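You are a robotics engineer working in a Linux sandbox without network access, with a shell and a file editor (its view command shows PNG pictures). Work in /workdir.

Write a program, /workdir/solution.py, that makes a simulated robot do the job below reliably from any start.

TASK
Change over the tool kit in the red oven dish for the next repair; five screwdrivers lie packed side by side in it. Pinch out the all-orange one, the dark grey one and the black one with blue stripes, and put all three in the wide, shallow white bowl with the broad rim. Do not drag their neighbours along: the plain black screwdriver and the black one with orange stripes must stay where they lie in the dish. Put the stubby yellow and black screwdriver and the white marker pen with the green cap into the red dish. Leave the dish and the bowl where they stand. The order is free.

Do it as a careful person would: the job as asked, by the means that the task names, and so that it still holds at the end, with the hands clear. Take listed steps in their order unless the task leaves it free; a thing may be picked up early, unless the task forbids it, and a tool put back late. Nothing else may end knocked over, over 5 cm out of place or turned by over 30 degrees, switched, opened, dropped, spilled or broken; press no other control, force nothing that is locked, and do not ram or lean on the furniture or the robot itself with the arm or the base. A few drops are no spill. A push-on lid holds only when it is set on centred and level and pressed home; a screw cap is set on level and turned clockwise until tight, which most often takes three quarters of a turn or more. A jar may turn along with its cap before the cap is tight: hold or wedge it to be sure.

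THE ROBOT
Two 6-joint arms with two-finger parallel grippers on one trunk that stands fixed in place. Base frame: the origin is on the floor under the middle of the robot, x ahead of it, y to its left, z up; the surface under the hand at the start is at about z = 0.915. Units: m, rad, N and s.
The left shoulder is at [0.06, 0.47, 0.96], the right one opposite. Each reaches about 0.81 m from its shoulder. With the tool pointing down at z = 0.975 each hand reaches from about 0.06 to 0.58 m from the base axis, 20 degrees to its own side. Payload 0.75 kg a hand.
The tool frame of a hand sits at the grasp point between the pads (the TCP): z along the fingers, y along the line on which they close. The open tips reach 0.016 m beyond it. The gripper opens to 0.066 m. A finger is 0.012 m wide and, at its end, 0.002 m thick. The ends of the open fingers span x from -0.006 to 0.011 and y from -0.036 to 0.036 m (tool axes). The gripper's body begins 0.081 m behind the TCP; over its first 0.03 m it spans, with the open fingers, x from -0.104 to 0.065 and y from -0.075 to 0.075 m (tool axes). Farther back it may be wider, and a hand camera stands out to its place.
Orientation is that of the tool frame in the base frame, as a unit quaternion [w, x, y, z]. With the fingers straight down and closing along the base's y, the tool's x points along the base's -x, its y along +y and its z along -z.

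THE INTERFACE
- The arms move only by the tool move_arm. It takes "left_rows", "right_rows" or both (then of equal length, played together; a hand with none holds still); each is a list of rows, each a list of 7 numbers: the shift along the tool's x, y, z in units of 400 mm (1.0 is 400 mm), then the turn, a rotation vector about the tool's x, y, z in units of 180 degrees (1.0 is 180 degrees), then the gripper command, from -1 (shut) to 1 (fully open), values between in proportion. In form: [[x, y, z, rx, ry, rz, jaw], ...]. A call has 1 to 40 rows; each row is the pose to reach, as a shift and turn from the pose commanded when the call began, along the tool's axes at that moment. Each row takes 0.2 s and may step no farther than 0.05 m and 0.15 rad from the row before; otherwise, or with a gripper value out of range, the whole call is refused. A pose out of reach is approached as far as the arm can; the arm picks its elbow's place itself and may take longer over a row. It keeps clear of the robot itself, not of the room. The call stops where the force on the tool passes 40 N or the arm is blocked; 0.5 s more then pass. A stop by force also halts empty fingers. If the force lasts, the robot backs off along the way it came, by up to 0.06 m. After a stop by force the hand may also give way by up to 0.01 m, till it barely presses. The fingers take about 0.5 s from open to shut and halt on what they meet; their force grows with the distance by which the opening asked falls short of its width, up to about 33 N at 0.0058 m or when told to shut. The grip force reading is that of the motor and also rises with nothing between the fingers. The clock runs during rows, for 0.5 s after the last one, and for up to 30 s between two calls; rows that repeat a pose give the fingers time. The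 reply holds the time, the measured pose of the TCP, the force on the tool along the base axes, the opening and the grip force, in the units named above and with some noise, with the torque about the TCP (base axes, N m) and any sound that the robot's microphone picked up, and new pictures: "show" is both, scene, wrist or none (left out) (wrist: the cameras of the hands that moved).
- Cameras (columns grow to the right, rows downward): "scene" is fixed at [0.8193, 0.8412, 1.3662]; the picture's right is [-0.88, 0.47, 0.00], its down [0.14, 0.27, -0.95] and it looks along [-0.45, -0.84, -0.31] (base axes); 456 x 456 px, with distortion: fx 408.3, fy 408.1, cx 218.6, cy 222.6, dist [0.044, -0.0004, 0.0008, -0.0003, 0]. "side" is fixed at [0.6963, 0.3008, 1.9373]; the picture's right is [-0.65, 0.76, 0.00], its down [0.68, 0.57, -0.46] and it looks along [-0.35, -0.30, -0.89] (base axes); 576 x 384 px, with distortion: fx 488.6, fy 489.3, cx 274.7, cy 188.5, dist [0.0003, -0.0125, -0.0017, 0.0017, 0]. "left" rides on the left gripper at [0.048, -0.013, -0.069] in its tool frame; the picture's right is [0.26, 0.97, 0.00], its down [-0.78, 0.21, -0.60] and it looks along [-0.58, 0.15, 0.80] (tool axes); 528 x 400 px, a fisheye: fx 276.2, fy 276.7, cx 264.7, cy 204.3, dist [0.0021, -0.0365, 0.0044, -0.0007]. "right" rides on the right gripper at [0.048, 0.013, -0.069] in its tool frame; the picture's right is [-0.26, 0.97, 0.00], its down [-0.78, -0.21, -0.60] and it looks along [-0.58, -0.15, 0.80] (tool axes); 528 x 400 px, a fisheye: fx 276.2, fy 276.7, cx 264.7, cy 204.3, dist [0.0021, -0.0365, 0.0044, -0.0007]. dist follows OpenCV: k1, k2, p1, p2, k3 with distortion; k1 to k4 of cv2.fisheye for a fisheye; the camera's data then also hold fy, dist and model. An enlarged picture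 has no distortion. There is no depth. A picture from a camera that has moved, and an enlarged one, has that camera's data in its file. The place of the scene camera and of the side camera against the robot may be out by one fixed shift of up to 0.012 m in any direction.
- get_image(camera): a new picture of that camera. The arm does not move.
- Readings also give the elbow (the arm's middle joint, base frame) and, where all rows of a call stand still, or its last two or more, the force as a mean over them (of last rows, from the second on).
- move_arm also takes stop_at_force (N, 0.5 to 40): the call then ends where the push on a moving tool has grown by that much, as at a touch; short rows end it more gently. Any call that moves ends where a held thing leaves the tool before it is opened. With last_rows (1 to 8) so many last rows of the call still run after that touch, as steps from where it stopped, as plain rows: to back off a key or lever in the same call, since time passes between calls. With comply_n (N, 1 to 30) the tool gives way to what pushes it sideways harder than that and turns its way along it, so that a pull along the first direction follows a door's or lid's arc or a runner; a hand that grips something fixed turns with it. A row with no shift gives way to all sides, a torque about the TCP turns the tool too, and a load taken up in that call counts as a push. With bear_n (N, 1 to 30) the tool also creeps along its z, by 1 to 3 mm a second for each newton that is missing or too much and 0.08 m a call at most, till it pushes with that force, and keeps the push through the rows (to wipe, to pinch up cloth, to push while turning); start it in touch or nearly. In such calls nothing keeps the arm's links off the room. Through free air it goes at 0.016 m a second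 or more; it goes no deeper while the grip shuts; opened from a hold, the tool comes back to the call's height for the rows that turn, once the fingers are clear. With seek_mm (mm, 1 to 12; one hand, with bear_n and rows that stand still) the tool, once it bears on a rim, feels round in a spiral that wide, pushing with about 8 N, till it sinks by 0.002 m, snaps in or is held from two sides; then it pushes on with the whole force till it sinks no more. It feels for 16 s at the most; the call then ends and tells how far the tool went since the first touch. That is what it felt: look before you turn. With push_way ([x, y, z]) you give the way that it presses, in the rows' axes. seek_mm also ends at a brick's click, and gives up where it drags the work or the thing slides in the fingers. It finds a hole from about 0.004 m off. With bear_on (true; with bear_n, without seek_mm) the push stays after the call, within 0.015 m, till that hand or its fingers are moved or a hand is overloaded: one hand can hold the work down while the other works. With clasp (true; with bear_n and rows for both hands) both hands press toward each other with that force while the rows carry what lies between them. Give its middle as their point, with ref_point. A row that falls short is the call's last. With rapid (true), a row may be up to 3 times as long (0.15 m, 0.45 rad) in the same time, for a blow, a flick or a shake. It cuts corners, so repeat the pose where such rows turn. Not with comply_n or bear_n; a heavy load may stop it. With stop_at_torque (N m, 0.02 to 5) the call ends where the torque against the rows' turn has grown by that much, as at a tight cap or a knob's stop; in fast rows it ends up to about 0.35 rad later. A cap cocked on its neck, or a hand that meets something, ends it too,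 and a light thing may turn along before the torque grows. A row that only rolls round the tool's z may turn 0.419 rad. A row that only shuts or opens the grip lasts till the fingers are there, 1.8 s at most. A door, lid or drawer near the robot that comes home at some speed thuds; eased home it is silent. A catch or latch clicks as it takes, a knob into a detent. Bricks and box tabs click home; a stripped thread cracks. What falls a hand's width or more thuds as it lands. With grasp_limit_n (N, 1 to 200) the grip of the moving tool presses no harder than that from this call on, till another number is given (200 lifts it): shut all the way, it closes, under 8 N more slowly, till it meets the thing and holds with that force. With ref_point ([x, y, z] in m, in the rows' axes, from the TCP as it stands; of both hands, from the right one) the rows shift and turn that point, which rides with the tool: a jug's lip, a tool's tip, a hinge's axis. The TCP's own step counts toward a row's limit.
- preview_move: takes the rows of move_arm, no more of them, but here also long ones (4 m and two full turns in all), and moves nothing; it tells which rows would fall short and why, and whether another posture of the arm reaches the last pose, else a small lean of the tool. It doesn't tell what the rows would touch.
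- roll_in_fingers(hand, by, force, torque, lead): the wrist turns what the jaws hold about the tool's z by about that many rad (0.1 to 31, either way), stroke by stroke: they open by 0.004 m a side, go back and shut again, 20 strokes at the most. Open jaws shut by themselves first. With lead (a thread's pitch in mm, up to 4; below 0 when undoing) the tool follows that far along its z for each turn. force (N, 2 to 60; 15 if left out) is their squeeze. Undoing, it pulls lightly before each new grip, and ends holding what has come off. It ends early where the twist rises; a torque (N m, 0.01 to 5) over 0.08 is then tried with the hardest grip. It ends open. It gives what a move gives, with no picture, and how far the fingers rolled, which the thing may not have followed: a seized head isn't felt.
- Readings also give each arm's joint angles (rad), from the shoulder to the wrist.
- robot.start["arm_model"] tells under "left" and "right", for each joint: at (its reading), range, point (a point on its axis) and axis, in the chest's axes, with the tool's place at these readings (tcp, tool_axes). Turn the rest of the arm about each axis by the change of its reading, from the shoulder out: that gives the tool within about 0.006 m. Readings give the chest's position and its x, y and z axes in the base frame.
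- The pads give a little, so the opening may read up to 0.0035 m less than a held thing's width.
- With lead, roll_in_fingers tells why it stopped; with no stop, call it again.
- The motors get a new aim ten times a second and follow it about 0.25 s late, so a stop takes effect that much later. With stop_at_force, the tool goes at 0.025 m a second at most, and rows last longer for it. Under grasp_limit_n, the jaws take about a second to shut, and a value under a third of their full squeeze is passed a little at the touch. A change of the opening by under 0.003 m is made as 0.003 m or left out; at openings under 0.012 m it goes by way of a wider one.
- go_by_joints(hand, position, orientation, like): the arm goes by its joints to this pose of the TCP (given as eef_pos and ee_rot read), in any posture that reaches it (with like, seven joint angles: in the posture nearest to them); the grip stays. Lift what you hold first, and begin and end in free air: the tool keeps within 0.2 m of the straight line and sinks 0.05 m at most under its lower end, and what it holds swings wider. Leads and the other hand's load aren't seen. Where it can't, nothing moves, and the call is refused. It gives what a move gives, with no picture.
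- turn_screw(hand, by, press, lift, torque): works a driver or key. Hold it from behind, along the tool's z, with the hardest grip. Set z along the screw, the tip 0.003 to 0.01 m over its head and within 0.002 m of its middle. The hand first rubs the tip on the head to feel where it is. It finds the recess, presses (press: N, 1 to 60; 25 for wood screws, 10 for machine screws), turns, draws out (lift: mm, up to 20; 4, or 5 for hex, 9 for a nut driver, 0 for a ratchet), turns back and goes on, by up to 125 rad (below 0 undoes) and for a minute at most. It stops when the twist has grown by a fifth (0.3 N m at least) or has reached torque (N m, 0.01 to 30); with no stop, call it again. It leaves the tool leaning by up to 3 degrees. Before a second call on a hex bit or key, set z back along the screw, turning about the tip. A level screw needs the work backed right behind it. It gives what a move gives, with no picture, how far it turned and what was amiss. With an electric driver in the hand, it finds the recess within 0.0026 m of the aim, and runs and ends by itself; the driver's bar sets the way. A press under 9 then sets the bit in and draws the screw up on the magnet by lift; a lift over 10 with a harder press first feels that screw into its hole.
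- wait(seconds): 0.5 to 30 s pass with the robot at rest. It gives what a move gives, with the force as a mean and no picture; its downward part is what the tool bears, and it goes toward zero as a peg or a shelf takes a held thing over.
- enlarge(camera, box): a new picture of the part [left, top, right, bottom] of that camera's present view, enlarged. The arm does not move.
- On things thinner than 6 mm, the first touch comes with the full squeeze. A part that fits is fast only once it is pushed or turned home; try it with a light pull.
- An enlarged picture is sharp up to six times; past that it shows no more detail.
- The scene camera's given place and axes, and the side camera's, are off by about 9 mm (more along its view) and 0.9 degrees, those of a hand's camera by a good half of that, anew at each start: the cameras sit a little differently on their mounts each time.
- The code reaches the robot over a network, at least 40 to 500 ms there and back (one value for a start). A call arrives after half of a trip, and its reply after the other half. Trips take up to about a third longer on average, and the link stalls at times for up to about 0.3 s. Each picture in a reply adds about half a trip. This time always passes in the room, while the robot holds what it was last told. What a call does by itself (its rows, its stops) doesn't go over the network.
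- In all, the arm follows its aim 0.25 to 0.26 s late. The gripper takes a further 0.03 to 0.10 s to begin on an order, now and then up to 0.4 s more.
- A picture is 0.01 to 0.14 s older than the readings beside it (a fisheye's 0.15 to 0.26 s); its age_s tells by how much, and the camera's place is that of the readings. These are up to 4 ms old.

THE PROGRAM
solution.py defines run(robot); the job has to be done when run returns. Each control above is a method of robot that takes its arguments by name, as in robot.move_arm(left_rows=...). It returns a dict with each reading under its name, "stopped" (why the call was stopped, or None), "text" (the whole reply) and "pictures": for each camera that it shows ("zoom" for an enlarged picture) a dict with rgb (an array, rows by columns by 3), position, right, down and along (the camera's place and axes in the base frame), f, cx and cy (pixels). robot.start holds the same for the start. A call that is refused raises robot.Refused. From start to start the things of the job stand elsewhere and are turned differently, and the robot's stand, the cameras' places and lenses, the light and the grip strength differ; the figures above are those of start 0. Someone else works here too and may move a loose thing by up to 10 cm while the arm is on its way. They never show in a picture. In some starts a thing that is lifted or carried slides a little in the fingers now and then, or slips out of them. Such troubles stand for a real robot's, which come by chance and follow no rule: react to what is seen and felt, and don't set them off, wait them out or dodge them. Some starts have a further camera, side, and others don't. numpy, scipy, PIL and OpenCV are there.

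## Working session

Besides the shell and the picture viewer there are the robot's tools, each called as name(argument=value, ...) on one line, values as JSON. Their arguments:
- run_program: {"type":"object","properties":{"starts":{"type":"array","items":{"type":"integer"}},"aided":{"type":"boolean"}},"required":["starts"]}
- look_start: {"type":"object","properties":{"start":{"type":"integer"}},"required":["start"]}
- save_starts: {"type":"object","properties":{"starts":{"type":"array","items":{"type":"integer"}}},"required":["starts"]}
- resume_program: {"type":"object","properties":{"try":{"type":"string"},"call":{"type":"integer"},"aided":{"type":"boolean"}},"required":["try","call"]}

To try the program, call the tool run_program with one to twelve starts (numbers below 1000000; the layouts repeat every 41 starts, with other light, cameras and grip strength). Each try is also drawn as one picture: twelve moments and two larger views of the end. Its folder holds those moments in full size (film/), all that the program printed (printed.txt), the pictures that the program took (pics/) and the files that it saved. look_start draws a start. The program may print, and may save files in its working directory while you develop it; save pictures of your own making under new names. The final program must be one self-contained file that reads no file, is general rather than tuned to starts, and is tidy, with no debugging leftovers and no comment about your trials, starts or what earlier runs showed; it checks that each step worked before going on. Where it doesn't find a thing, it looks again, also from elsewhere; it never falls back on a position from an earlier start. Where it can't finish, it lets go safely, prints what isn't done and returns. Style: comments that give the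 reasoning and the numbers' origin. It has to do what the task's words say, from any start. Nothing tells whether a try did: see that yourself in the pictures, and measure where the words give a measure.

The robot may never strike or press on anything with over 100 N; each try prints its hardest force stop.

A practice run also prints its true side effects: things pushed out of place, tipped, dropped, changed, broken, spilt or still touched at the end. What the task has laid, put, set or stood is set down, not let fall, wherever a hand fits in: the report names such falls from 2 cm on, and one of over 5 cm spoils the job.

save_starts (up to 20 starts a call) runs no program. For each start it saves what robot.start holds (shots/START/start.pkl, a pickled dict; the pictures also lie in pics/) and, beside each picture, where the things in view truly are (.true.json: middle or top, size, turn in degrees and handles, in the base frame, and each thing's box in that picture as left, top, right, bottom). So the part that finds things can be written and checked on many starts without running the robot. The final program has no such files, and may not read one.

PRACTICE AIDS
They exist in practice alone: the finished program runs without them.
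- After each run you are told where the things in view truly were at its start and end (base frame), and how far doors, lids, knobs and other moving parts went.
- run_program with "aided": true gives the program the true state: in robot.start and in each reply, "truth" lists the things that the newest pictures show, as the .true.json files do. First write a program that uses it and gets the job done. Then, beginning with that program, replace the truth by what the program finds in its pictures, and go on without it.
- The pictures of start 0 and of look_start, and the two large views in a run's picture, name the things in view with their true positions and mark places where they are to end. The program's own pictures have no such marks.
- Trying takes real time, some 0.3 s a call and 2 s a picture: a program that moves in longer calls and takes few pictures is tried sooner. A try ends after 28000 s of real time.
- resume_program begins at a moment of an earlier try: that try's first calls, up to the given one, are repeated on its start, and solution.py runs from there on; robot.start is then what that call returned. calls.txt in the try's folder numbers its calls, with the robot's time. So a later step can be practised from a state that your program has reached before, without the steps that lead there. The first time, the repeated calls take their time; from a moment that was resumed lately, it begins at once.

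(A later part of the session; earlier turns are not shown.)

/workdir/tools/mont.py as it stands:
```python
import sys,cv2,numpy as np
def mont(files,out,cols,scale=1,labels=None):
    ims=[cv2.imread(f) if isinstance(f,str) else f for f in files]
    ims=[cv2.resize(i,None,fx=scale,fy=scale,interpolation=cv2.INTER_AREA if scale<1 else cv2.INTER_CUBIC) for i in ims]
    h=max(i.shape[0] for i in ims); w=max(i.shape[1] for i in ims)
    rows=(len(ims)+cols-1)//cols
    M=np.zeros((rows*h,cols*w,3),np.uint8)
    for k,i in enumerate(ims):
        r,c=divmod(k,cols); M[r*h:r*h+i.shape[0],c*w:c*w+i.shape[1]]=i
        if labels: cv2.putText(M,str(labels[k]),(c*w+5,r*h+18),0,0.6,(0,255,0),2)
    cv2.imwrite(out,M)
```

```bash
cd /workdir && cat src/d_arm.py src/e_plan.py
```

```text
# ----------------------------------------------------------------------------------------------
# The arms
# ----------------------------------------------------------------------------------------------

FULL_OPENING = 0.066
# Half the dead band (rad) that friction leaves in each joint, shoulder to wrist; measured by
# reversing one joint at a time, and taken a little low so that feeding it forward cannot overshoot.
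DEAD_BAND = np.array([0.003, 0.016, 0.007, 0.005, 0.004, 0.004])
TOOL_IN_FLANGE = np.array([[0.0, 0, 1], [0, 1, 0], [-1, 0, 0]])


class Arm:
    """One arm with its gripper.  Its poses are true ones: the reading plus what pictures add."""

    def __init__(self, robot, side):
        self.robot, self.side = robot, side
        model = robot.start["arm_model"][side]
        points = np.array(model["point"])
        self.shoulder = points[1] + robot.start["chest position"]
        self.upper, self.fore, self.hand = np.linalg.norm(
            [points[3] - points[1], points[5] - points[3], model["tcp"] - points[5]], axis=1)
        self.error = np.zeros(6)        # true pose less the reading: turn about the TCP, shift
        self.mount = np.zeros(6)        # the same for the camera on the hand, in the tool's axes
        self.jaw = FULL_OPENING
        self.take(robot.start)
        self.aim = self.read            # what was last commanded; rows count from it
        self.play = np.zeros(6)         # where each joint is in its dead band, -1 to 1

    def take(self, reply):
        w, x, y, z = reply[self.side + "_ee_rot"]
        self.read = (np.array(reply[self.side + "_eef_pos"]),
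                     Rotation.from_quat([x, y, z, w]).as_matrix())
        self.opening = reply[self.side + "_opening"]
        self.reply = reply

    @property
    def pose(self):
        return self.read[0] + self.error[3:], turn(self.error[:3]) @ self.read[1]

    def as_read(self, position, axes):
        return position - self.error[3:], turn(-self.error[:3]) @ axes

    def joints(self, position, axes):
        """Heading and rise of the upper arm, bend of the elbow, and the wrist's three angles."""
        wrist = position - self.hand * axes[..., 2] - self.shoulder
        heading = heading_of(wrist)
        span = (wrist ** 2).sum(-1) - self.upper ** 2 - self.fore ** 2
        bend = np.arccos(np.clip(span / (2 * self.upper * self.fore), -1, 1))
        rise = (np.arctan2(wrist[..., 2], np.hypot(wrist[..., 0], wrist[..., 1]))
                + np.arctan2(self.fore * np.sin(bend), self.upper + self.fore * np.cos(bend)))
        rest = euler("ZY", heading, bend - rise).swapaxes(-1, -2) @ axes @ TOOL_IN_FLANGE.T
        return np.stack([heading, rise, bend, np.arctan2(rest[..., 1, 0], -rest[..., 2, 0]),
                         np.arccos(np.clip(rest[..., 0, 0], -1, 1)),
                         np.arctan2(rest[..., 0, 1], rest[..., 0, 2])], -1)

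    def pose_at(self, joints):
        heading, rise, bend, *wrist = joints.T
        axes = euler("ZY", heading, bend - rise) @ euler("XYX", *wrist) @ TOOL_IN_FLANGE
        return (self.shoulder + self.upper * direction(heading, rise)
                + self.fore * direction(heading, rise - bend) + self.hand * axes[..., 2]), axes

    def strain(self, position, axes):
        """0 for an easy pose, 1 at the limit of the arm, more beyond it."""
        _, _, bend, twist, pitch, roll = self.joints(*self.as_read(position, axes)).T
        # With the elbow bent by under 0.25 rad the arm is within 5 mm of being stretched out, and
        # below about 0.6 rad the joints' friction alone can read as 40 N and stop a move.
        # The wrist's pitch ends at 2.2 rad, its rolls at 3.05; at a pitch of 0 it flips over.
        return np.max([(0.85 - bend) / 0.6, (pitch - 1.95) / 0.2, (0.6 - pitch) / 0.3,
                       (np.abs(roll) - 2.5) / 0.35, (np.abs(twist) - 1.5) / 0.6, 0 * bend], axis=0)

    def above(self, position, axes, height):
        """The place that much higher, drawn in where the arm would have to stretch for it."""
        wrist = self.as_read(position, axes)[0] - self.hand * axes[:, 2] - self.shoulder
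        reach = max(np.linalg.norm(wrist) + 0.002, 0.92 * (self.upper + self.fore))
        room = np.sqrt(max(reach ** 2 - (wrist[2] + height) ** 2, 0))
        return position + height * UP - max(np.hypot(*wrist[:2]) - room, 0) * direction(heading_of(wrist))

    def path(self, position, axes, step):
        """Poses along the straight line to this one, with the tool's lean and spin spread evenly."""
        ends = []
        for p, r in (self.read, (position, axes)):
            lean = unit(np.cross(-UP, r[:, 2])) * np.arccos(np.clip(-r[2, 2], -1, 1))
            outward = heading_of(p - self.shoulder)     # the spin must not wrap round behind it
            spin = outward + wrap(heading_of(-(turn(-lean) @ r)[:, 0]) - outward)
            ends.append(np.r_[p, lean, spin])
        change = ends[1] - ends[0]
        angle = np.linalg.norm(change[3:6]) + abs(change[6])
        rows = int(max(np.linalg.norm(change[:3]) / step, angle / 0.1)) + 1
        way = ends[0] + np.outer(np.arange(1, rows + 1) / rows, change)
        return way[:, :3], turn(way[:, 3:6]) @ turn(np.outer(way[:, 6], UP)) @ DOWNWARD

    def send(self, positions, axes, **options):
        """Command these poses, in rows within the robot's limits.  False if it stopped the call."""
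        positions = np.r_[[self.aim[0]], positions]
        turns = Rotation.from_matrix(np.r_[[self.aim[1]], axes])
        count = np.maximum(np.linalg.norm(np.diff(positions, axis=0), axis=1) / 0.048,
                           (turns[:-1].inv() * turns[1:]).magnitude() / 0.14).astype(int) + 1
        due, rows = np.r_[0, count.cumsum()], np.arange(1, count.sum() + 1)
        positions, axes = interp1d(due, positions, axis=0)(rows), Slerp(due, turns)(rows).as_matrix()
        for first in range(0, len(positions), 20):      # 20 rows turn by well under half a turn
            p, r = positions[first:first + 20], axes[first:first + 20]
            rows = np.c_[(p - self.aim[0]) @ self.aim[1] / 0.4, rotvec(self.aim[1].T @ r) / np.pi,
                         np.full(len(p), 2 * self.jaw / FULL_OPENING - 1)]
            self.take(self.robot.move_arm(**{self.side + "_rows": rows.tolist()}, **options))
            self.aim = p[-1], r[-1]
            if self.reply["stopped"]:
                self.aim, self.play = self.read, np.zeros(6)
                return False
        return True

    def follow(self, positions, axes, feed=1.0):
        """Move through poses (as read), taking up each joint's dead band where it reverses."""
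        before = self.joints(*self.read)
        lag = self.joints(*self.aim) - before
        play, aims = self.play, []
        for joints in self.joints(positions, axes):
            play = np.clip(play + (joints - before) / 0.002, -1, 1)
            aims.append(joints + lag + feed * DEAD_BAND * (play - self.play))
            before = joints
        self.play = play
        return self.send(*self.pose_at(np.array(aims)))

    def move(self, position, axes=None, step=0.03, within=0.006):
        """Go straight to a true pose and correct till the reading is that near.  False if stopped."""
        position, axes = self.as_read(position, self.pose[1] if axes is None else axes)
        stops = 0
        for feed in (1, 0.8, 0.5, 0.3):
            while not self.follow(*self.path(position, axes, step), feed):
                stops += 1
                if np.linalg.norm(self.read[0] - position) < 0.012:
                    return True
                if stops > 3:
                    return False
            if np.linalg.norm(self.read[0] - position) < within:
                break
        return True

    def set_jaw(self, opening):
        self.jaw = float(np.clip(opening, 0, FULL_OPENING))
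        return self.send(self.aim[0][None], self.aim[1][None])



    def viewpoint(self, place, distance):
        """The pose that points at a place from that far, as upright as the arm's reach allows.

        The camera's free view, above the fingertips, lies along the fingers.
        """
        lean = np.radians(np.arange(0, 56, 5))
        axes = euler("ZY", heading_of(place - self.shoulder), -lean) @ DOWNWARD
        position = place - distance * axes[:, :, 2]
        best = (4 * self.strain(position, axes) ** 2 + lean).argmin()
        return position[best], axes[best]
# ----------------------------------------------------------------------------------------------
# Planning: where the hand fits, and where a thing comes to rest
# ----------------------------------------------------------------------------------------------

def ground(dish, bowl, xy):
    """Height of the bare top, dish or bowl at these places."""
    # The dish's wall leans out by 12 mm and is 4 mm thick; a handle juts 29 mm from each end.
    out = outside_rim(dish, xy)
    along, across = np.moveaxis(np.abs(in_dish_axes(dish, xy)), -1, 0)
    handle = (along < DISH_HALF[0] + 0.029) & (across < 0.068)
    wall = np.interp(out, [-0.018, -0.011, 0], [DISH_FLOOR, DISH_FLOOR + 0.007, DISH_RIM])
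    well = np.interp(np.linalg.norm(xy[..., :2] - bowl, axis=-1), *BOWL_PROFILE, right=TOP)
    return np.maximum(np.where((out < 0.004) | handle, wall, TOP), well)


def level_at(ahead, floor, slope):
    """Height of the centre of mass at which a thing, lowered at this slope, first touches.

    ahead are stations counted from that centre, floor the lowest that the axis can be at each.
    """
    return (floor - np.multiply.outer(np.tan(slope), ahead)).max(-1)


def settle(ahead, floor):
    """The slope at which the centre of mass gets lowest, and its height then."""
    slopes = np.radians(np.arange(-24, 25, 2))
    levels = np.stack([level_at(ahead, floor, slope) for slope in slopes], -1)
    return slopes[levels.argmin(-1)], levels.min(-1)


class Relief:
    """The height of all that is known to stand on the top, in a square round some place."""
    CELL = 0.001
    HALF = 0.27
    MARGINS = (0, 2, 4, 7, 11, 16)      # mm

    def __init__(self, centre, dish, bowl, things):
        self.corner = centre[:2] - self.HALF
        line = np.arange(0, 2 * self.HALF, self.CELL)
        xy = self.corner + np.stack(np.meshgrid(line, line, indexing="ij"), -1)
        height = ground(dish, bowl, xy)
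        for kind, lie in things.items():
            flat = lie.axis[:2]
            station = (xy - lie.butt[:2]) @ flat / max(flat @ flat, 0.05)
            aside = np.linalg.norm(xy - lie.at(station)[..., :2], axis=-1)
            rise = kind.radius(station) ** 2 - aside ** 2
            crest = lie.butt[2] + station * lie.axis[2] + np.sqrt(np.abs(rise))
            covered = (rise > 0) & (station > 0) & (station < kind.length)
            height = np.where(covered, np.maximum(height, crest), height)
        self.height = height.astype(np.float32)
        self.grown = []
        for margin in self.MARGINS:
            disc = cv2.getStructuringElement(cv2.MORPH_ELLIPSE, (2 * margin + 1,) * 2)
            self.grown.append(np.maximum(self.height + margin * 0.001,
                                         cv2.dilate(self.height, disc)))

    def cells(self, points):
        index = np.clip(np.rint((points[..., :2] - self.corner) / self.CELL).astype(int),
                        0, len(self.height) - 1)
        return index[..., 0], index[..., 1]

    def room(self, points):
        """How many of the margins each point keeps; 0 if it is inside something."""
        cells = self.cells(points)
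        return sum(points[..., 2] > grown[cells] for grown in self.grown)

    def floor_under(self, kind, middle, heading, spare=0.0):
        """Stations counted from the centre of mass, and the lowest that the axis can be at each."""
        station = np.linspace(0, kind.length, 36)
        radius = kind.radius(station)[:, None]
        angle = np.radians([-80, -55, -28, 0, 28, 55, 80])
        ahead = station - kind.balance
        points = (middle[:, None, None] + ahead[:, None, None] * direction(heading)[:, None, None]
                  + ((radius + spare) * np.sin(angle))[..., None]
                  * direction(heading + np.pi / 2)[:, None, None])
        return ahead, (self.height[self.cells(points)] + radius * np.cos(angle)).max(-1)


FINGER_SKIN = np.concatenate([FINGER[:4] + share * (FINGER[4:] - FINGER[:4])
                              for share in (0, 0.12, 0.25, 0.4, 0.6, 0.8, 1)])
FINGER_SKIN = np.concatenate([FINGER_SKIN, (FINGER_SKIN[1::4] + FINGER_SKIN[3::4]) / 2])


def crowding(relief, position, axes, opening):
    """Cost of how near the hand comes to other things in each pose.

    The fingertips are placed to about 2 mm; farther back the hand's unknown lean adds to that.
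    """
    cost = 0
    for points, prices in ((fingers(FINGER_SKIN, opening), (14, 5, 1, 0, 0, 0, 0)),
                           (fingers(KNUCKLE, opening), (90, 30, 12, 5, 2, 0.5, 0)),
                           (HAND, (120, 60, 25, 10, 4, 1, 0))):
        placed = position[:, None] + points @ axes.swapaxes(1, 2)
        price = np.array(prices)[relief.room(placed)]
        cost = cost + price.max(1) + price.mean(1)
    return cost


def strain_cost(arm, position, axes):
    strain = arm.strain(position, axes)
    return np.where(strain < 1, 6 * strain ** 2, np.inf)


def thing_axes(heading, slope, roll):
    """Axes whose x is the thing's axis and whose z is up, rolled about the thing."""
    return euler("ZYX", heading, -slope, roll)


@dataclass
class Hold:
    """A thing in the fingers: its axes (see thing_axes) and its butt, in the tool's axes."""
    axes: np.ndarray
    butt: np.ndarray
    width: float        # of the thing between the pads

    def tool_pose(self, butt, axes):
        tool = axes @ self.axes.T
        return butt - tool @ self.butt, tool

    def lie(self, position, axes):
        return Lie(position + axes @ self.butt, axes @ self.axes[:, 0])

    def gap(self, kind, points):
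        """Least distance from the thing's surface to these points (tool axes)."""
        q = (points - self.butt) @ self.axes
        beyond = q[:, 0] - np.clip(q[:, 0], 0, kind.length)
        aside = np.hypot(q[:, 1], q[:, 2]) - kind.radius(q[:, 0])
        return np.where(beyond == 0, aside, np.hypot(beyond, np.maximum(aside, 0))).min()


def make_hold(kind, station, pitch, flipped, share):
    """The fingers lean toward the butt by pitch; the camera is over the tip unless flipped."""
    tool = euler("YZ", pitch, np.pi * (not flipped)) @ DOWNWARD
    # At its full share the axis is pinched 10 mm above the fingertips, or as deep as leaves them
    # 2.5 mm over the floor.
    depth = min(0.010, (max(kind.radii) - 0.0025 - 0.005 * abs(np.sin(pitch))) / np.cos(pitch))
    pinch = np.array([0.0037, 0, 0.016 - share * depth])
    width = 2 * kind.radius(station + np.array([-0.009, 0, 0.009])).max()
    return Hold(tool.T, pinch - station * tool.T[:, 0], width)


@dataclass
class Spots:
    """Ways to set a thing down: where its butt is and its axes at the release, with a cost."""
    butt: np.ndarray
    axes: np.ndarray
    cost: np.ndarray


def spots_from(relief, kind, middle, heading, cost, spare, keep=260):
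    """Let the thing settle at each place, and list releases at and near that resting pose."""
    ahead, floor = relief.floor_under(kind, middle, heading)
    slope, level = settle(ahead, floor)
    wide = relief.floor_under(kind, middle, heading, spare)[1]
    cost = cost + 500 * (level - level.min()) + 200 * (level_at(ahead, wide, slope) - level)
    best = np.argsort(cost)[:keep]
    i, tip, lift, roll = grid(best, np.radians([-15, -10, -5, 0, 5]), [0, 0.007],
                              np.radians(np.arange(-30, 31, 10)))
    release = level_at(ahead, floor[i], slope[i] + tip) + lift
    axes = thing_axes(heading[i], slope[i] + tip, roll)
    butt = np.c_[middle[i, :2], release] - kind.balance * axes[:, :, 0]
    sink = release - level[i]
    return Spots(butt, axes, cost[i] + 250 * sink + 15000 * sink ** 2 + 3 * roll ** 2)


def bowl_spots(relief, kind, bowl, aside):
    """The handle goes down into the well, as far across as leaves least of the shaft outside."""
    heading, back, side = grid(np.radians(np.arange(0, 360, 10)), np.arange(0.02, 0.061, 0.01),
                               np.arange(-0.04, 0.041, 0.01))
    middle = (np.r_[bowl, 0] + (kind.balance - back)[:, None] * direction(heading)
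              + side[:, None] * direction(heading + np.pi / 2))
    cost = 100 * (0.06 - back) + 100 * np.abs(np.abs(side) - aside)
    return spots_from(relief, kind, middle, heading, cost, 0.002, keep=1000)


def dish_spots(relief, kind, dish, source):
    """Flat on the dish's floor, in the half nearer the source: the other is kept for the next thing."""
    heading, along, across = grid(dish[2] + np.radians(np.arange(0, 360, 15)),
                                  np.arange(-0.11, 0.111, 0.02), np.arange(-0.075, 0.076, 0.0125))
    middle = (np.r_[dish[:2], 0] + along[:, None] * direction(dish[2])
              + across[:, None] * direction(dish[2] + np.pi / 2))
    cost = 40 * np.abs(along - 0.06 * np.sign(in_dish_axes(dish, source)[0]))
    return spots_from(relief, kind, middle, heading, cost, 0.016, keep=400)


@dataclass
class Move:
    """A pose of the tool at which it takes a thing or lets go of it, with the fingers this open."""
    cost: float
    position: np.ndarray = None
    axes: np.ndarray = None
    opening: float = None
    hold: Hold = None


def best_release(arm, relief, hold, spots):
    """The cheapest of the spots for this hold."""
    position, axes = hold.tool_pose(spots.butt, spots.axes)
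    span = np.linalg.norm(position - arm.hand * axes[:, :, 2] - arm.shoulder, axis=1)
    near = np.flatnonzero(span < arm.upper + arm.fore + 0.01)
    if not len(near):
        return Move(np.inf)
    cost = spots.cost[near] + strain_cost(arm, position[near], axes[near])
    order = np.argsort(cost)[:1500]
    near, opening = near[order], hold.width + 0.012
    cost = cost[order] + crowding(relief, position[near], axes[near], opening)
    best = near[cost.argmin()]
    return Move(cost.min(), position[best], axes[best], opening, hold)


def best_grasp(arm, relief, hold, lie):
    """The cheapest roll about the thing, and opening, with which to take it in this hold."""
    roll, spare = grid(np.radians(np.arange(-36, 37, 6)), [0.010, 0.006, 0.003, 0.001])
    position, axes = hold.tool_pose(
        lie.butt, thing_axes(heading_of(lie.axis), np.arcsin(lie.axis[2]), roll))
    opening = hold.width + 2 * spare
    cost = (np.interp(spare, [0.001, 0.003, 0.006, 0.010], [12, 6, 1.5, 0]) + 8 * roll ** 2
            + strain_cost(arm, position, axes))
    if np.isfinite(cost.min()):
        cost = cost + crowding(relief, position, axes, opening)
    best = cost.argmin()
    return Move(cost[best], position[best], axes[best], opening[best], hold)


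def grasps(arm, relief, kind, lie):
    """The best grasp for each way to hold the thing."""
    for station, price in kind.grips:
        for pitch, flipped in zip(*grid(np.radians(np.arange(-45, 46, 5)), [False, True])):
            options = []
            for share, shallow in ((1, 0), (0.6, 4)):
                hold = make_hold(kind, station, pitch, flipped, share)
                # Only the pads may touch the thing: not the camera, nor a finger's flank.
                if (hold.gap(kind, HAND) > 0.010
                        and hold.gap(kind, fingers(FINGER_SKIN, hold.width)) > -0.001):
                    options.append(best_grasp(arm, relief, hold, lie))
                    options[-1].cost += price + shallow + 3 * pitch ** 2
            if options:
                yield min(options, key=lambda move: move.cost)


def best_transfer(arms, source, kind, lie, goal, spots):
    """The arm, grasp and release that cost least together; source and goal are Reliefs."""
    best = (np.inf, None, None, None)
    if len(spots.cost):
        options = [(grasp, arm) for arm in arms for grasp in grasps(arm, source, kind, lie)]
        for grasp, arm in sorted(options, key=lambda option: option[0].cost):
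            if grasp.cost + spots.cost.min() >= best[0]:
                break
            release = best_release(arm, goal, grasp.hold, spots)
            if grasp.cost + release.cost < best[0]:
                best = (grasp.cost + release.cost, arm, grasp, release)
    return best
```

```bash
cd /workdir && cat src/f_find.py; cat tools/build.sh tools/devlog.py tools/truth.py tools/lib.py
```

```text
# ----------------------------------------------------------------------------------------------
# Finding things
# ----------------------------------------------------------------------------------------------

def ramp(x, zero, one):
    return np.clip((x - zero) / (one - zero), 0, 1)


def hull_mask(shape, pixels):
    mask = np.zeros(shape, np.uint8)
    cv2.fillConvexPoly(mask, cv2.convexHull(np.rint(pixels).astype(np.int32)), 1)
    return cv2.dilate(mask, np.ones((7, 7))) > 0


class View:
    """A hand camera's picture as layers to search in.  What the hand hides is NaN."""

    def __init__(self, in_tool, opening):
        self.in_tool = in_tool      # the camera in the tool's axes
        self.camera = None          # and in the base frame, once the hand's true pose is known
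        rgb = in_tool.picture["rgb"].astype(np.float32)
        row, column = np.indices(rgb.shape[:2])
        # The image circle ends one focal length from the centre; the rail fills the lowest sixth.
        hidden = np.hypot(column - in_tool.centre[0], row - in_tool.centre[1]) > 1.02 * in_tool.focal[0]
        hidden |= row > len(rgb) * 5 / 6
        for part in (FINGER, np.r_[FINGER[4:], KNUCKLE, [[0.022, 0.04, -0.06]]]):
            for corners in np.split(fingers(part, opening), 2):
                hidden |= hull_mask(hidden.shape, in_tool.project(corners))
        hue, saturation, value = cv2.split(cv2.cvtColor(rgb, cv2.COLOR_RGB2HSV))
        light = np.percentile(value[~hidden], 85)       # as bright as the cream top
        value /= light

        def tint(low, high, least):
            return (ramp(hue, low - 4, low) * ramp(hue, high + 4, high)
                    * ramp(saturation, least - 0.12, least) * ramp(value, 0.15, 0.3))

        # The limits hold 96% of each thing's pixels over the range of light and colour cast.
        red, green, blue = cv2.split(rgb)
        self.layers = {
            "orange": tint(10, 26, 0.56), "yellow": tint(36, 58, 0.58),
            "green": ramp((green - np.maximum(red, blue)) / light, 0.015, 0.06),
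            "blue": tint(175, 220, 0.28) * ramp(value, 0.28, 0.4),
            "dark": ramp(value, 0.66, 0.48) * ramp(saturation * value, 0.3, 0.2),
            "dim": ramp(value, 0.8, 0.55),
            "pale": ramp(value, 0.35, 0.5) * ramp(saturation, 0.5, 0.4),
            "value": value, "log": np.log(rgb + 15), "ink": -np.log(rgb.min(2) + 15),
            # The rim's red against the cream glaze; the second part keeps orange out.
            "unred": green - red + 0.7 * np.maximum(green - blue, 0),
            "white": blue, "whiteness": blue / (np.maximum(red, green) + 1)}
        self.veil = np.where(hidden, np.nan, 0).astype(np.float32)

    def without(self, mask):
        """The same view with more of it hidden."""
        view = copy(self)
        view.veil = np.where(mask, np.nan, self.veil)
        return view

    def beside(self, dish, inside):
        """Only what is seen through the dish's opening, or only what is seen past the dish."""
        if inside:
            opening = self.covered(dish_rim(dish)).astype(np.uint8)
            return self.without(cv2.erode(opening, np.ones((7, 7))) == 0)
        along, across = grid([-1, 1], [-1, 1])
        handles = (np.r_[dish[:2], DISH_RIM] + np.outer(along, (DISH_HALF[0] + 0.025) * direction(dish[2]))
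                   + np.outer(across, 0.06 * direction(dish[2] + np.pi / 2)))
        return self.without(self.covered(np.r_[dish_rim(dish), handles]))

    def covered(self, points):
        """The pixels that the hull of these points covers."""
        hull = ConvexHull(points[:, :2]).vertices
        ring = interp1d(np.arange(len(hull) + 1), points[np.r_[hull, hull[0]]], axis=0)
        pixels = self.camera.project(ring(np.arange(0, len(hull), 0.2)))
        return cv2.fillPoly(np.zeros(self.veil.shape, np.uint8), [np.rint(pixels).astype(np.int32)], 1) > 0

    def is_steep(self, points):
        """Seen from less than 33 degrees above the top, a long thing's outline says too little."""
        return unit(self.camera.position - points)[..., 2] > 0.55

    def layer(self, name):
        return (self.layers[name].T + self.veil.T).T

    def read(self, name, points):
        pixels = self.camera.project(points)
        return (sample(self.layers[name], pixels).T + sample(self.veil, pixels).T).T

    def plan(self, layer, height, cell, half):
        """The picture laid flat at some height round the camera: the cells' places, and the layer."""
        line = np.arange(-half, half, cell)
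        points = np.stack(np.meshgrid(*(line + c for c in self.camera.position[:2]), height,
                                      indexing="ij"), -1)[:, :, 0]
        return points[..., :2], self.read(layer, points)


def best_fit(image, kernel):
    """The cell round which the image is most like the kernel, and how much so."""
    match = cv2.filter2D(np.nan_to_num(image), -1, kernel.astype(np.float32),
                         borderType=cv2.BORDER_CONSTANT)
    return np.unravel_index(match.argmax(), match.shape), match.max()


def kernel_places(cell, half):
    line = np.arange(-round(half / cell), round(half / cell) + 1) * cell
    return np.stack(np.meshgrid(line, line, indexing="ij"), -1)


def spot_dish(view):
    """Rough place of the dish: a red ring of its size, round something pale.  None if not seen."""
    xy, unred = view.plan("unred", DISH_RIM, 0.003, 0.55)
    # The hand's unknown lean stretches the flat picture by some per cent, so the red is spread.
    red = cv2.dilate(np.nan_to_num(ramp(unred, -25, -50)), np.ones((9, 9)))
    pale = view.plan("pale", DISH_RIM, 0.003, 0.55)[1]
    image = red - 0.5 * np.nan_to_num(pale) * (1 - red)
    found = []
    for heading in np.radians(np.arange(-180, 0, 10)):
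        out = outside_rim(np.array([0, 0, heading]), kernel_places(0.003, 0.2))
        ring, inside = np.abs(out - 0.003) < 0.004, np.abs(out + 0.03) < 0.008
        cell, match = best_fit(image, ring / ring.sum() - inside / inside.sum())
        found.append((match, *xy[cell], heading))
    return np.array(max(found)[1:]) if max(found)[0] > 0.55 else None


def spot_bowl(view, dish):
    """Rough place of the bowl: a broad ring that is whiter than the top round it."""
    xy, whiteness = view.plan("whiteness", BOWL_RIM, 0.003, 0.55)
    pale = view.plan("pale", BOWL_RIM, 0.003, 0.55)[1] > 0.5
    clear = pale & (outside_rim(dish, xy) > 0.005)
    if clear.sum() < 1000:
        return None
    # The glaze is bluer than the top by 0.08 to 0.15 of the red.
    white = np.clip((whiteness - np.percentile(whiteness[clear], 35)) / 0.04 - 1, -1, 1)
    image = np.where(clear, white, np.where(np.isnan(whiteness), 0, -0.5)).astype(np.float32)
    radius = np.linalg.norm(kernel_places(0.003, 0.14), axis=-1) - BOWL_RADIUS
    rim, around = np.abs(radius + 0.018) < 0.012, np.abs(radius - 0.016) < 0.01
    cell, match = best_fit(image, rim / rim.sum() - 0.6 * around / around.sum())
    return xy[cell] if match > 0.6 else None


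class Pattern:
    """Where a kind of thing shows its outline and its colours, as probes round its axis."""
    WEIGHTS = np.array([0.5, 0.2, 0.08, 0.22])      # outline, paint, mark, rest

    def __init__(self, kind):
        self.kind = kind

        def sides(first, last, count):
            return [(s, kind.radius(s), 0, a) for s in np.linspace(first, last, count) for a in (0, 180)]

        def end(station, radius, rounding, angles):
            inward = -rounding * np.sign(np.sin(np.radians(angles[0])))
            return [(station + inward, radius - rounding, rounding, a) for a in angles]

        def area(first, last, count, shares):
            station, share = grid(np.linspace(first, last, count), shares)
            return np.c_[station, share * kind.radius(station), np.zeros((len(share), 2))]

        # A probe: the station and radius of a ring round the axis, a further step outward from
        # it, and the direction of both in the picture (0 across the thing, 90 toward its tip).
        thick = max(kind.radii)
        if kind is PEN:
            self.edges = (sides(0.094, 0.128, 6) + sides(0.004, 0.004, 1)
                          + end(0.135, thick, 0.002, (45, 70, 90, 110, 135))
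                          + end(0, 0.0075, 0.002, (225, 250, 270, 290, 315)))
            self.paint = area(0.096, 0.128, 6, [-0.6, 0, 0.6])
            self.mark = area(-0.002, 0.006, 3, [-0.6, 0, 0.6])
            self.rest = area(0.018, 0.076, 10, [-0.7, 0.7])
        else:
            handle = kind.stations[5]
            self.edges = (sides(0.2 * handle, 0.55 * handle, 3) + sides(0.66 * handle, 0.9 * handle, 4)
                          + end(-0.001, thick, 0.6 * thick, (205, 230, 255, 285, 310, 335))
                          + end(handle, 0.85 * thick, 0.6 * thick, (20, 35, 50, 130, 145, 160)))
            self.paint = area(0.08 * handle, 0.94 * handle, 9, [-0.7, 0, 0.7])
            self.mark = area(0.15 * handle, 0.45 * handle, 3, np.linspace(-0.9, 0.9, 11))
            self.rest = area(handle + 0.012, kind.length - 0.004, 8, [-1.8, -0.6, 0, 0.6, 1.8])
        self.edges = np.array(self.edges, float)
        self.middle = self.paint[:, 0].mean()

    def evidence(self, view, butt, axis, slack=0.0):
        """For each pose: how well the outline, the paint, the mark and the rest fit (-1 to 1), and
        what share of each is in sight.  The outline may be off by slack."""
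        kind, axis = self.kind, axis[:, None]

        def place(probes):
            station, radius, step, angle = probes.T[..., None]
            centre = butt[:, None] + station * axis
            sight = unit(centre - view.camera.position)
            across = unit(np.cross(axis, sight))
            way = np.cos(np.radians(angle)) * across + np.sin(np.radians(angle)) * np.cross(sight, across)
            return centre + radius * unit(way - (way * axis).sum(-1, keepdims=True) * axis) + step * way, way

        # An edge is smeared over up to 5 px, and 2.5 px are 0.009 of the distance.
        points, outward = place(self.edges)
        blur = slack + 0.0005 + 0.008 * np.linalg.norm(points - view.camera.position, axis=-1, keepdims=True)
        # Paint is darker than the ground in some colour, by a factor of 2 (0.7 in ink) or more.
        contrast = view.read("ink", points - blur * outward) - view.read("ink", points + blur * outward)
        outline = np.clip(contrast / 0.55, -0.3, 1.3) - 0.3

        points = place(self.paint)[0]
        paint = view.read(kind.paint, points)
        if kind.mark:
            ribbed = self.paint[:, 0] < self.mark[:, 0].max() + 0.015
            paint = np.maximum(paint, ribbed * view.read(kind.mark, points))

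        # Ribs cover a fifth to a half of their stretch, and no handle has another one's ribs.
        points = place(self.mark)[0]
        mark = view.read(kind.mark, points) - 0.06 if kind.mark else 0.06
        for other in {"orange", "blue"} - {kind.mark}:
            mark = mark - view.read(other, points) * (kind.paint == "dark")

        points = place(self.rest)[0]
        if kind is PEN:
            rest = 2 * view.read("pale", points) - 1
        else:
            # A shaft differs, in some colour, from the pale ground on both its sides.
            line = view.read("log", points).reshape(len(butt), -1, 5, 3)
            left, middle, right = line[:, :, :1], line[:, :, 1:4], line[:, :, 4:]
            apart = np.minimum(np.abs(middle - left).max(3), np.abs(middle - right).max(3)).mean(2)
            pale = view.read("pale", points).reshape(len(butt), -1, 5)[:, :, ::4].min(2)
            rest = 1.6 * pale * ramp(apart, 0.02, 0.17) - 0.6

        parts = outline, 2 * paint - 1, mark, rest
        seen = np.array([np.isfinite(part).mean(1) for part in parts])
        fit = np.array([np.nan_to_num(part).mean(1) for part in parts]) / np.maximum(seen, 0.01)
        fit[2] = np.clip(fit[2] / 0.06, -1, 1)
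        return fit, seen

    def score(self, view, butt, axis, slack=0.0):
        fit, seen = self.evidence(view, butt, axis, slack)
        return self.WEIGHTS @ (fit * seen)

    def refine(self, view, lie, sure):
        """The best pose within about 1 cm of this one, whose height is good to about sure (m)."""
        point, heading, slope = lie.at(self.middle), heading_of(lie.axis), np.arcsin(lie.axis[2])
        # Sliding along the line of sight changes only the size, so it is the third way to move.
        # The last two turn the thing; they are given as the shift at 5 cm from the middle.
        sight = unit(point - view.camera.position)
        ways = np.array([direction(heading), direction(heading + np.pi / 2), sight])
        wide = np.stack(grid(0.003 * np.arange(-3, 4), 0.002 * np.arange(-5, 6), 0,
                             0.002 * np.arange(-4, 5), 0), 1)
        near = np.stack(grid(*[[0, -1, 1]] * 5), 1)
        best = np.zeros(5)
        for moves in (wide, 0.0015 * near, 0.001 * near, 0.001 * near, 0.0005 * near):
            x = best + moves
            axis = direction(heading + x[:, 3] / 0.05, slope + x[:, 4] / 0.05)
            butt = point + x[:, :3] @ ways - self.middle * axis
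            i = (self.score(view, butt, axis) - 150 * (x[:, [0, 1, 3]] ** 2).sum(1)
                 - 0.02 * ((x[:, 2] * sight[2]) ** 2 + (2 * x[:, 4]) ** 2) / sure ** 2).argmax()
            best = x[i]
        return Lie(butt[i], axis[i])

    def resting(self, view, dish, bowl, point, heading):
        """Butts and axes of the thing at rest, with its middle in line with these points."""
        kind, sight = self.kind, point - view.camera.position
        station = np.linspace(0, kind.length, 14)
        for _ in range(2):
            line = point[:, None] + (station - self.middle)[:, None] * direction(heading)[:, None]
            slope, level = settle(station - kind.balance, ground(dish, bowl, line) + kind.radius(station))
            height = level + (self.middle - kind.balance) * np.sin(slope)
            point = point + sight * ((height - point[:, 2]) / sight[:, 2])[:, None]
        axis = direction(heading, slope)
        return point - self.middle * axis, axis

    def search(self, view, dish, bowl):
        """The poses in this view that look most like the thing."""
        kind, height = self.kind, TOP + 0.022
        xy, paint = view.plan(kind.paint, height, 0.004, 0.4)
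        seeds = cv2.blur(np.nan_to_num(paint), (3, 3)) > 0.5
        if kind.mark and kind is not PEN:
            mark = np.nan_to_num(view.plan(kind.mark, height, 0.004, 0.4)[1])
            seeds &= cv2.dilate(mark, np.ones((13, 13))) > 0.5
        # A thing has pale ground near it; the floor and the robot's own base have not.
        seeds &= cv2.blur(np.nan_to_num(view.plan("pale", height, 0.004, 0.4)[1]), (41, 41)) > 0.15
        seeds &= view.is_steep(np.dstack([xy, np.full(seeds.shape, height)]))
        xy = xy[::2, ::2][seeds[::2, ::2]]
        if not len(xy):
            return []
        i, heading = grid(np.arange(len(xy)), np.radians(np.arange(0, 360, 15)))
        butt, axis = self.resting(view, dish, bowl, np.c_[xy[i], np.full(len(i), height)], heading)
        score = self.score(view, butt, axis, 0.003)
        found = []
        while len(found) < 6 and score.max() > 0.2:
            best = score.argmax()
            lie = self.refine(view, Lie(butt[best], axis[best]), 0.003)
            again = self.resting(view, dish, bowl, lie.at([self.middle]), heading_of(lie.axis[None]))
            found.append(self.refine(view, Lie(again[0][0], again[1][0]), 0.003))
            score[(np.linalg.norm(xy[i] - xy[i[best]], axis=1) < 0.015) & (axis @ axis[best] > 0.9)] = -1
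        return found
#!/bin/sh
# build.sh [extra dev files...] : src/*.py (+ extras) -> solution.py
cd /workdir && cat src/*.py "$@" | python -c "
import sys; open('solution.py','w').write(sys.stdin.read().rstrip()+'\n')"
python -m py_compile solution.py && wc -l solution.py


import pickle as _pickle, traceback as _tb, time as _time
class _Logged:
    def __init__(s, robot):
        s._r = robot; s.start = robot.start; s.Refused = robot.Refused
        s.log = [('start', {}, robot.start)]
    def __getattr__(s, name):
        f = getattr(s._r, name)
        def call(**kw):
            r = f(**kw); s.log.append((name, kw, r))
            if r.get('stopped'): note('STOP', name, r['stopped'])
            return r
        return call
_notes = []
_LOG = [None]
def note(*a):
    np.set_printoptions(precision=4, suppress=True, linewidth=200)
    n = len(_LOG[0].log) - 1 if _LOG[0] else 0
    _notes.append('%3d ' % n + ' '.join(('%.4f' % x) if isinstance(x, (float, np.floating)) else str(x) for x in a))
_run = run
def run(robot):
    r = _LOG[0] = _Logged(robot); t0 = _time.process_time()
    try:
        _run(r)
    except Exception:
        note(_tb.format_exc()); print('CRASH', _tb.format_exc()[-400:])
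    note('cpu', _time.process_time() - t0)
    open('notes.txt', 'w').write('\n'.join(_notes) + '\n')
    _pickle.dump(r.log, open('log.pkl', 'wb'))
TRUE={'black and blue cross-head screwdriver':BLUE,'black and orange flat screwdriver':STRIPED,'grey cross-head screwdriver':GREY,'orange flat screwdriver':ORANGE,'plain black flat screwdriver':BLACK,'stubby screwdriver':STUBBY,'marker pen':PEN}
SHORT={BLUE:'blue',STRIPED:'strip',GREY:'grey',ORANGE:'orange',BLACK:'black',STUBBY:'stubby',PEN:'pen'}
def from_truth(ts):
    dish=bowl=None; L={}
    for t in ts:
        if t['name']=='oven dish': dish=np.r_[t['centre'][:2],np.radians(t['yaw'])]
        if t['name']=='pasta bowl': bowl=np.array(t['centre'][:2])
        if t['name'] in TRUE:
            k=TRUE[t['name']]; a=direction(np.radians(t['yaw'])); L[k]=Lie(np.array(t['centre'])-a*k.length/2,a)
    return dish,bowl,L
import sys,glob,pickle,time,os
sys.path.insert(0,'/workdir/tools')
exec(''.join(open(f).read() for f in sorted(glob.glob('/workdir/src/*.py'))))
exec(open('/workdir/tools/truth.py').read())
np.set_printoptions(precision=4,suppress=True,linewidth=200)
from mont import mont
class FakeRobot:
    def __init__(s,start): s.start=start
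def load(run): return pickle.load(open(glob.glob(f'/workdir/runs/{run}*')[0]+'/log.pkl','rb'))
def note(*a): print(*a)
def draw(im,cam,kind,lie,col,z=1,off=(0,0)):
    s=np.unique(np.r_[kind.stations]); P=lie.at(s); n=unit(np.cross(lie.axis,P-cam.position))*kind.radius(s)[:,None]
    px=(cam.project(np.r_[P+n,(P-n)[::-1]])-off+.5)*z-.5
    cv2.polylines(im,[np.rint(px*8).astype(np.int32)],True,col,1,cv2.LINE_AA,3)
def crop(pic,cam,kind,lies,size=300):
    c=cam.project(lies[0].at(np.array([-.02,kind.length/2,kind.length+.01]))); h=int(min(max(np.abs(c-c[1]).max(),40),200)); o=(c[1]-h).astype(int)
    im=cv2.warpAffine(pic['rgb'][...,::-1],np.array([[1,0,-o[0]],[0,1,-o[1]]],float),(2*h,2*h)); z=size/(2*h); im=cv2.resize(im,(size,size),interpolation=cv2.INTER_CUBIC)
    for l,col in zip(lies,((0,255,0),(255,0,255))): draw(im,cam,kind,l,col,z,o)
    return im
```

```bash
cd /workdir && cat tools/t1.py
```

```text
GRIP = 1.16
def redness(rgb):
    r, g, b = np.moveaxis(rgb.astype(np.float32), -1, 0)
    return r - g - 0.7 * np.maximum(g - b, 0)

def tool_camera(arm, picture):
    p, r = arm.read
    u, _, v = np.linalg.svd(np.stack([picture[k] for k in ("right", "down", "along")], 1))
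    return Camera(picture, r.T @ (picture["position"] - p), r.T @ u @ v)

def calibrate(arm, picture):
    cam = tool_camera(arm, picture)
    lit = -np.minimum(picture["rgb"].max(2).astype(np.float32), 140)
    for reaches in ((30, 20, 12), (6, 4, 3)):
        pts, ahead = finger_outline(cam.moved(turn(arm.mount[:3]), arm.mount[3:], cam.position), arm.opening)
        def trace(x):
            c = cam.moved(turn(x[:3]), x[3:], cam.position)
            return c.project(pts), c.project(ahead)
        arm.mount, cov, hits = fit_outlines([(trace, lit, 20)], arm.mount, np.zeros(6), np.diag([.006] * 3 + [.004] * 3) ** 2, reaches)
    note(arm.side, 'mount', arm.mount, hits, len(pts))

class T:
    def __init__(s, robot):
        s.robot = robot; s.arms = {h: Arm(robot, h) for h in ('left', 'right')}
        s.dish, s.bowl, s.L = from_truth(robot.start['truth'])
        for h, a in s.arms.items(): calibrate(a, robot.start['pictures'][h]); a.cov = np.diag([.05] * 3 + [.01] * 3) ** 2
    def look(s, arm, tag=''):
        arm.send(arm.aim[0][None], arm.aim[1][None], show='wrist'); rep = arm.reply; pic = rep['pictures'][arm.side]
        c = tool_camera(arm, pic); c = c.moved(turn(arm.mount[:3]), arm.mount[3:], c.position)
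        c = c.moved(arm.read[1], arm.read[0], np.zeros(3))
        at = lambda x: c.moved(turn(x[:3]), x[3:], arm.read[0])
        D = dish_rim(s.dish); B = bowl_rim(s.bowl)
        O = [(lambda x: ring_trace(at(x), D), -redness(pic['rgb']), 15)]
        big = arm.cov[0, 0] > .001
        if not big: O.append((lambda x: ring_trace(at(x), B), pic['rgb'][..., 2].astype(np.float32), 8))
        cov = arm.cov + np.diag([.016] * 3 + [.004] * 3) ** 2
        arm.error, arm.cov, hits = fit_outlines(O, arm.error, arm.error, cov, (30, 20, 12, 8, 5, 3, 3) if big else (20, 14, 9, 5, 3, 3))
        note('look', tag, arm.side, 'err', arm.error * 1e3, 'sd', np.sqrt(np.diag(arm.cov)) * 1e3, hits)
        s.truth = {t['name']: t for t in rep['truth']}
        d, b, _ = from_truth(rep['truth'])
        if d is not None and np.linalg.norm((d - s.dish)[:2]) > .003: note('DISHMOVED', d - s.dish); s.dish = d
        if b is not None and np.linalg.norm(b - s.bowl) > .003: note('BOWLMOVED', b - s.bowl); s.bowl = b
        return rep
    def inhand(s, tag, arm, hold, kind):
        for n, t in s.truth.items():
            if TRUE.get(n) is kind:
                d = arm.pose[1].T @ (t['centre'] - hold.lie(*arm.pose).at(kind.length / 2))
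                note('INHAND' + ('!!' if np.linalg.norm(d) > .008 else ''), tag, SHORT[kind], arm.opening, d, t['yaw'], t.get('tilt'))
    def tell(s, tag, names=None):
        for n, t in s.truth.items():
            if n in TRUE and (names is None or TRUE[n] in names): note('   ', tag, SHORT[TRUE[n]], t['centre'], t['yaw'], t.get('tilt'), t.get('foot_top_z'))
    def carry(s, arm, p, r, z=1.04):
        a = arm.pose
        if a[0][2] < z - .01: arm.move(arm.above(*a, z - a[0][2]), a[1], within=.03)
        if p[2] < z - .01: arm.move(arm.above(p, r, z - p[2]), r, within=.03)
        arm.move(p, r)
    def do(s, kind):
        lie = s.L.pop(kind); tob = kind in (BLUE, GREY, ORANGE)
        rel = Relief(lie.at(kind.balance), s.dish, s.bowl, s.L); goal = Relief(s.bowl if tob else s.dish, s.dish, s.bowl, s.L)
        sp = bowl_spots(goal, kind, s.bowl, 0 if kind is BLUE else 0.03) if tob else dish_spots(goal, kind, s.dish, lie.butt)
        _, arm, g, rl = best_transfer(s.arms.values(), rel, kind, lie, goal, sp)
        cost, hold, P, R, c, p, ax = g.cost, g.hold, g.position, g.axes, rl.cost, rl.position, rl.axes
        note('==', SHORT[kind], arm.side, 'cost', cost, c, 'axis', hold.axes[:, 0], 'op', g.opening, P, 'release', p)
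        for o in s.arms.values():
            if o is not arm: s.park(o)
        arm.jaw = g.opening
        s.carry(arm, P + R @ [.014, 0, -.105], R); s.look(arm, 'hover'); s.tell('hover', [kind])
        now = from_truth(s.truth.values())[2].get(kind)
        if now is not None and np.linalg.norm(now.butt - lie.butt) > .004:
            note('MOVED', now.butt - lie.butt); s.L[kind] = now; return s.do(kind)
        arm.move(P + .03 * UP, R, step=.015, within=.004); s.look(arm, 'mid'); s.tell('mid', [kind]); now = from_truth(s.truth.values())[2].get(kind)
        if now is not None and np.linalg.norm(now.butt - lie.butt) > .006:
            note('MOVEDLATE', now.butt - lie.butt); s.L[kind] = now; return s.do(kind)
        pass; note('off', arm.pose[0] - P - .03 * UP)
        arm.move(P, R, step=.01, within=.003); note('off', arm.pose[0] - P, rotvec(arm.pose[1] @ R.T), arm.reply[arm.side + '_force'])
        arm.set_jaw(0); note('shut', arm.opening, arm.reply[arm.side + '_grip_force'])
        arm.move(P + .025 * UP, R, step=.01, within=.01); s.look(arm, 'lifted'); note('op', arm.opening, 'exp', hold.lie(*arm.pose).at(kind.length / 2)); s.inhand('lifted', arm, hold, kind)
        s.carry(arm, p + ax @ [.014, 0, -.105], ax); s.look(arm, 'over'); note('op', arm.opening, 'exp', hold.lie(*arm.pose).at(kind.length / 2)); s.inhand('over', arm, hold, kind)
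        arm.move(arm.above(p, ax, .035), ax, step=.015, within=.008); arm.move(p, ax, step=.01, within=.004); s.look(arm, 'down'); note('off', arm.pose[0] - p, 'exp', hold.lie(*arm.pose).at(kind.length / 2)); s.inhand('down', arm, hold, kind)
        arm.set_jaw(rl.opening); pass
        arm.move(arm.above(p, ax, .05), ax, step=.015, within=.02); arm.move(p + ax @ [.02, 0, -.17], ax, within=.02); s.look(arm, 'after'); s.tell('after', s.done + [kind])
        for n, t in s.truth.items():
            if n in TRUE and TRUE[n] in (BLUE, GREY, ORANGE, STUBBY, PEN) and (TRUE[n] in s.done or TRUE[n] is kind):
                k = TRUE[n]; a = direction(np.radians(t['yaw']), np.radians(8 * (k in (BLUE, GREY, ORANGE)))); s.L[k] = Lie(np.array(t['centre']) - a * k.length / 2, a)
        s.done.append(kind)
    def park(s, arm):
        sg = 1 if arm.side == 'left' else -1
        P = np.array([.28, sg * .42, 1.16])
        if np.linalg.norm(arm.pose[0] - P) > .08: s.carry(arm, P, DOWNWARD, 1.14)

def run(robot):
    t = T(robot); t.done = []
    t.look(t.arms['right'], 'first')
    a = t.arms['left']; t.park(t.arms['right'])
    c = t.dish; p = np.array([c[0] - .1, c[1] + .17, 1.16]); a.move(p, euler('ZY', -.9, -.15) @ DOWNWARD, within=.03); t.look(a, 'leftfirst')
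    for kind in (BLUE, GREY, ORANGE, STUBBY, PEN): t.do(kind)
```

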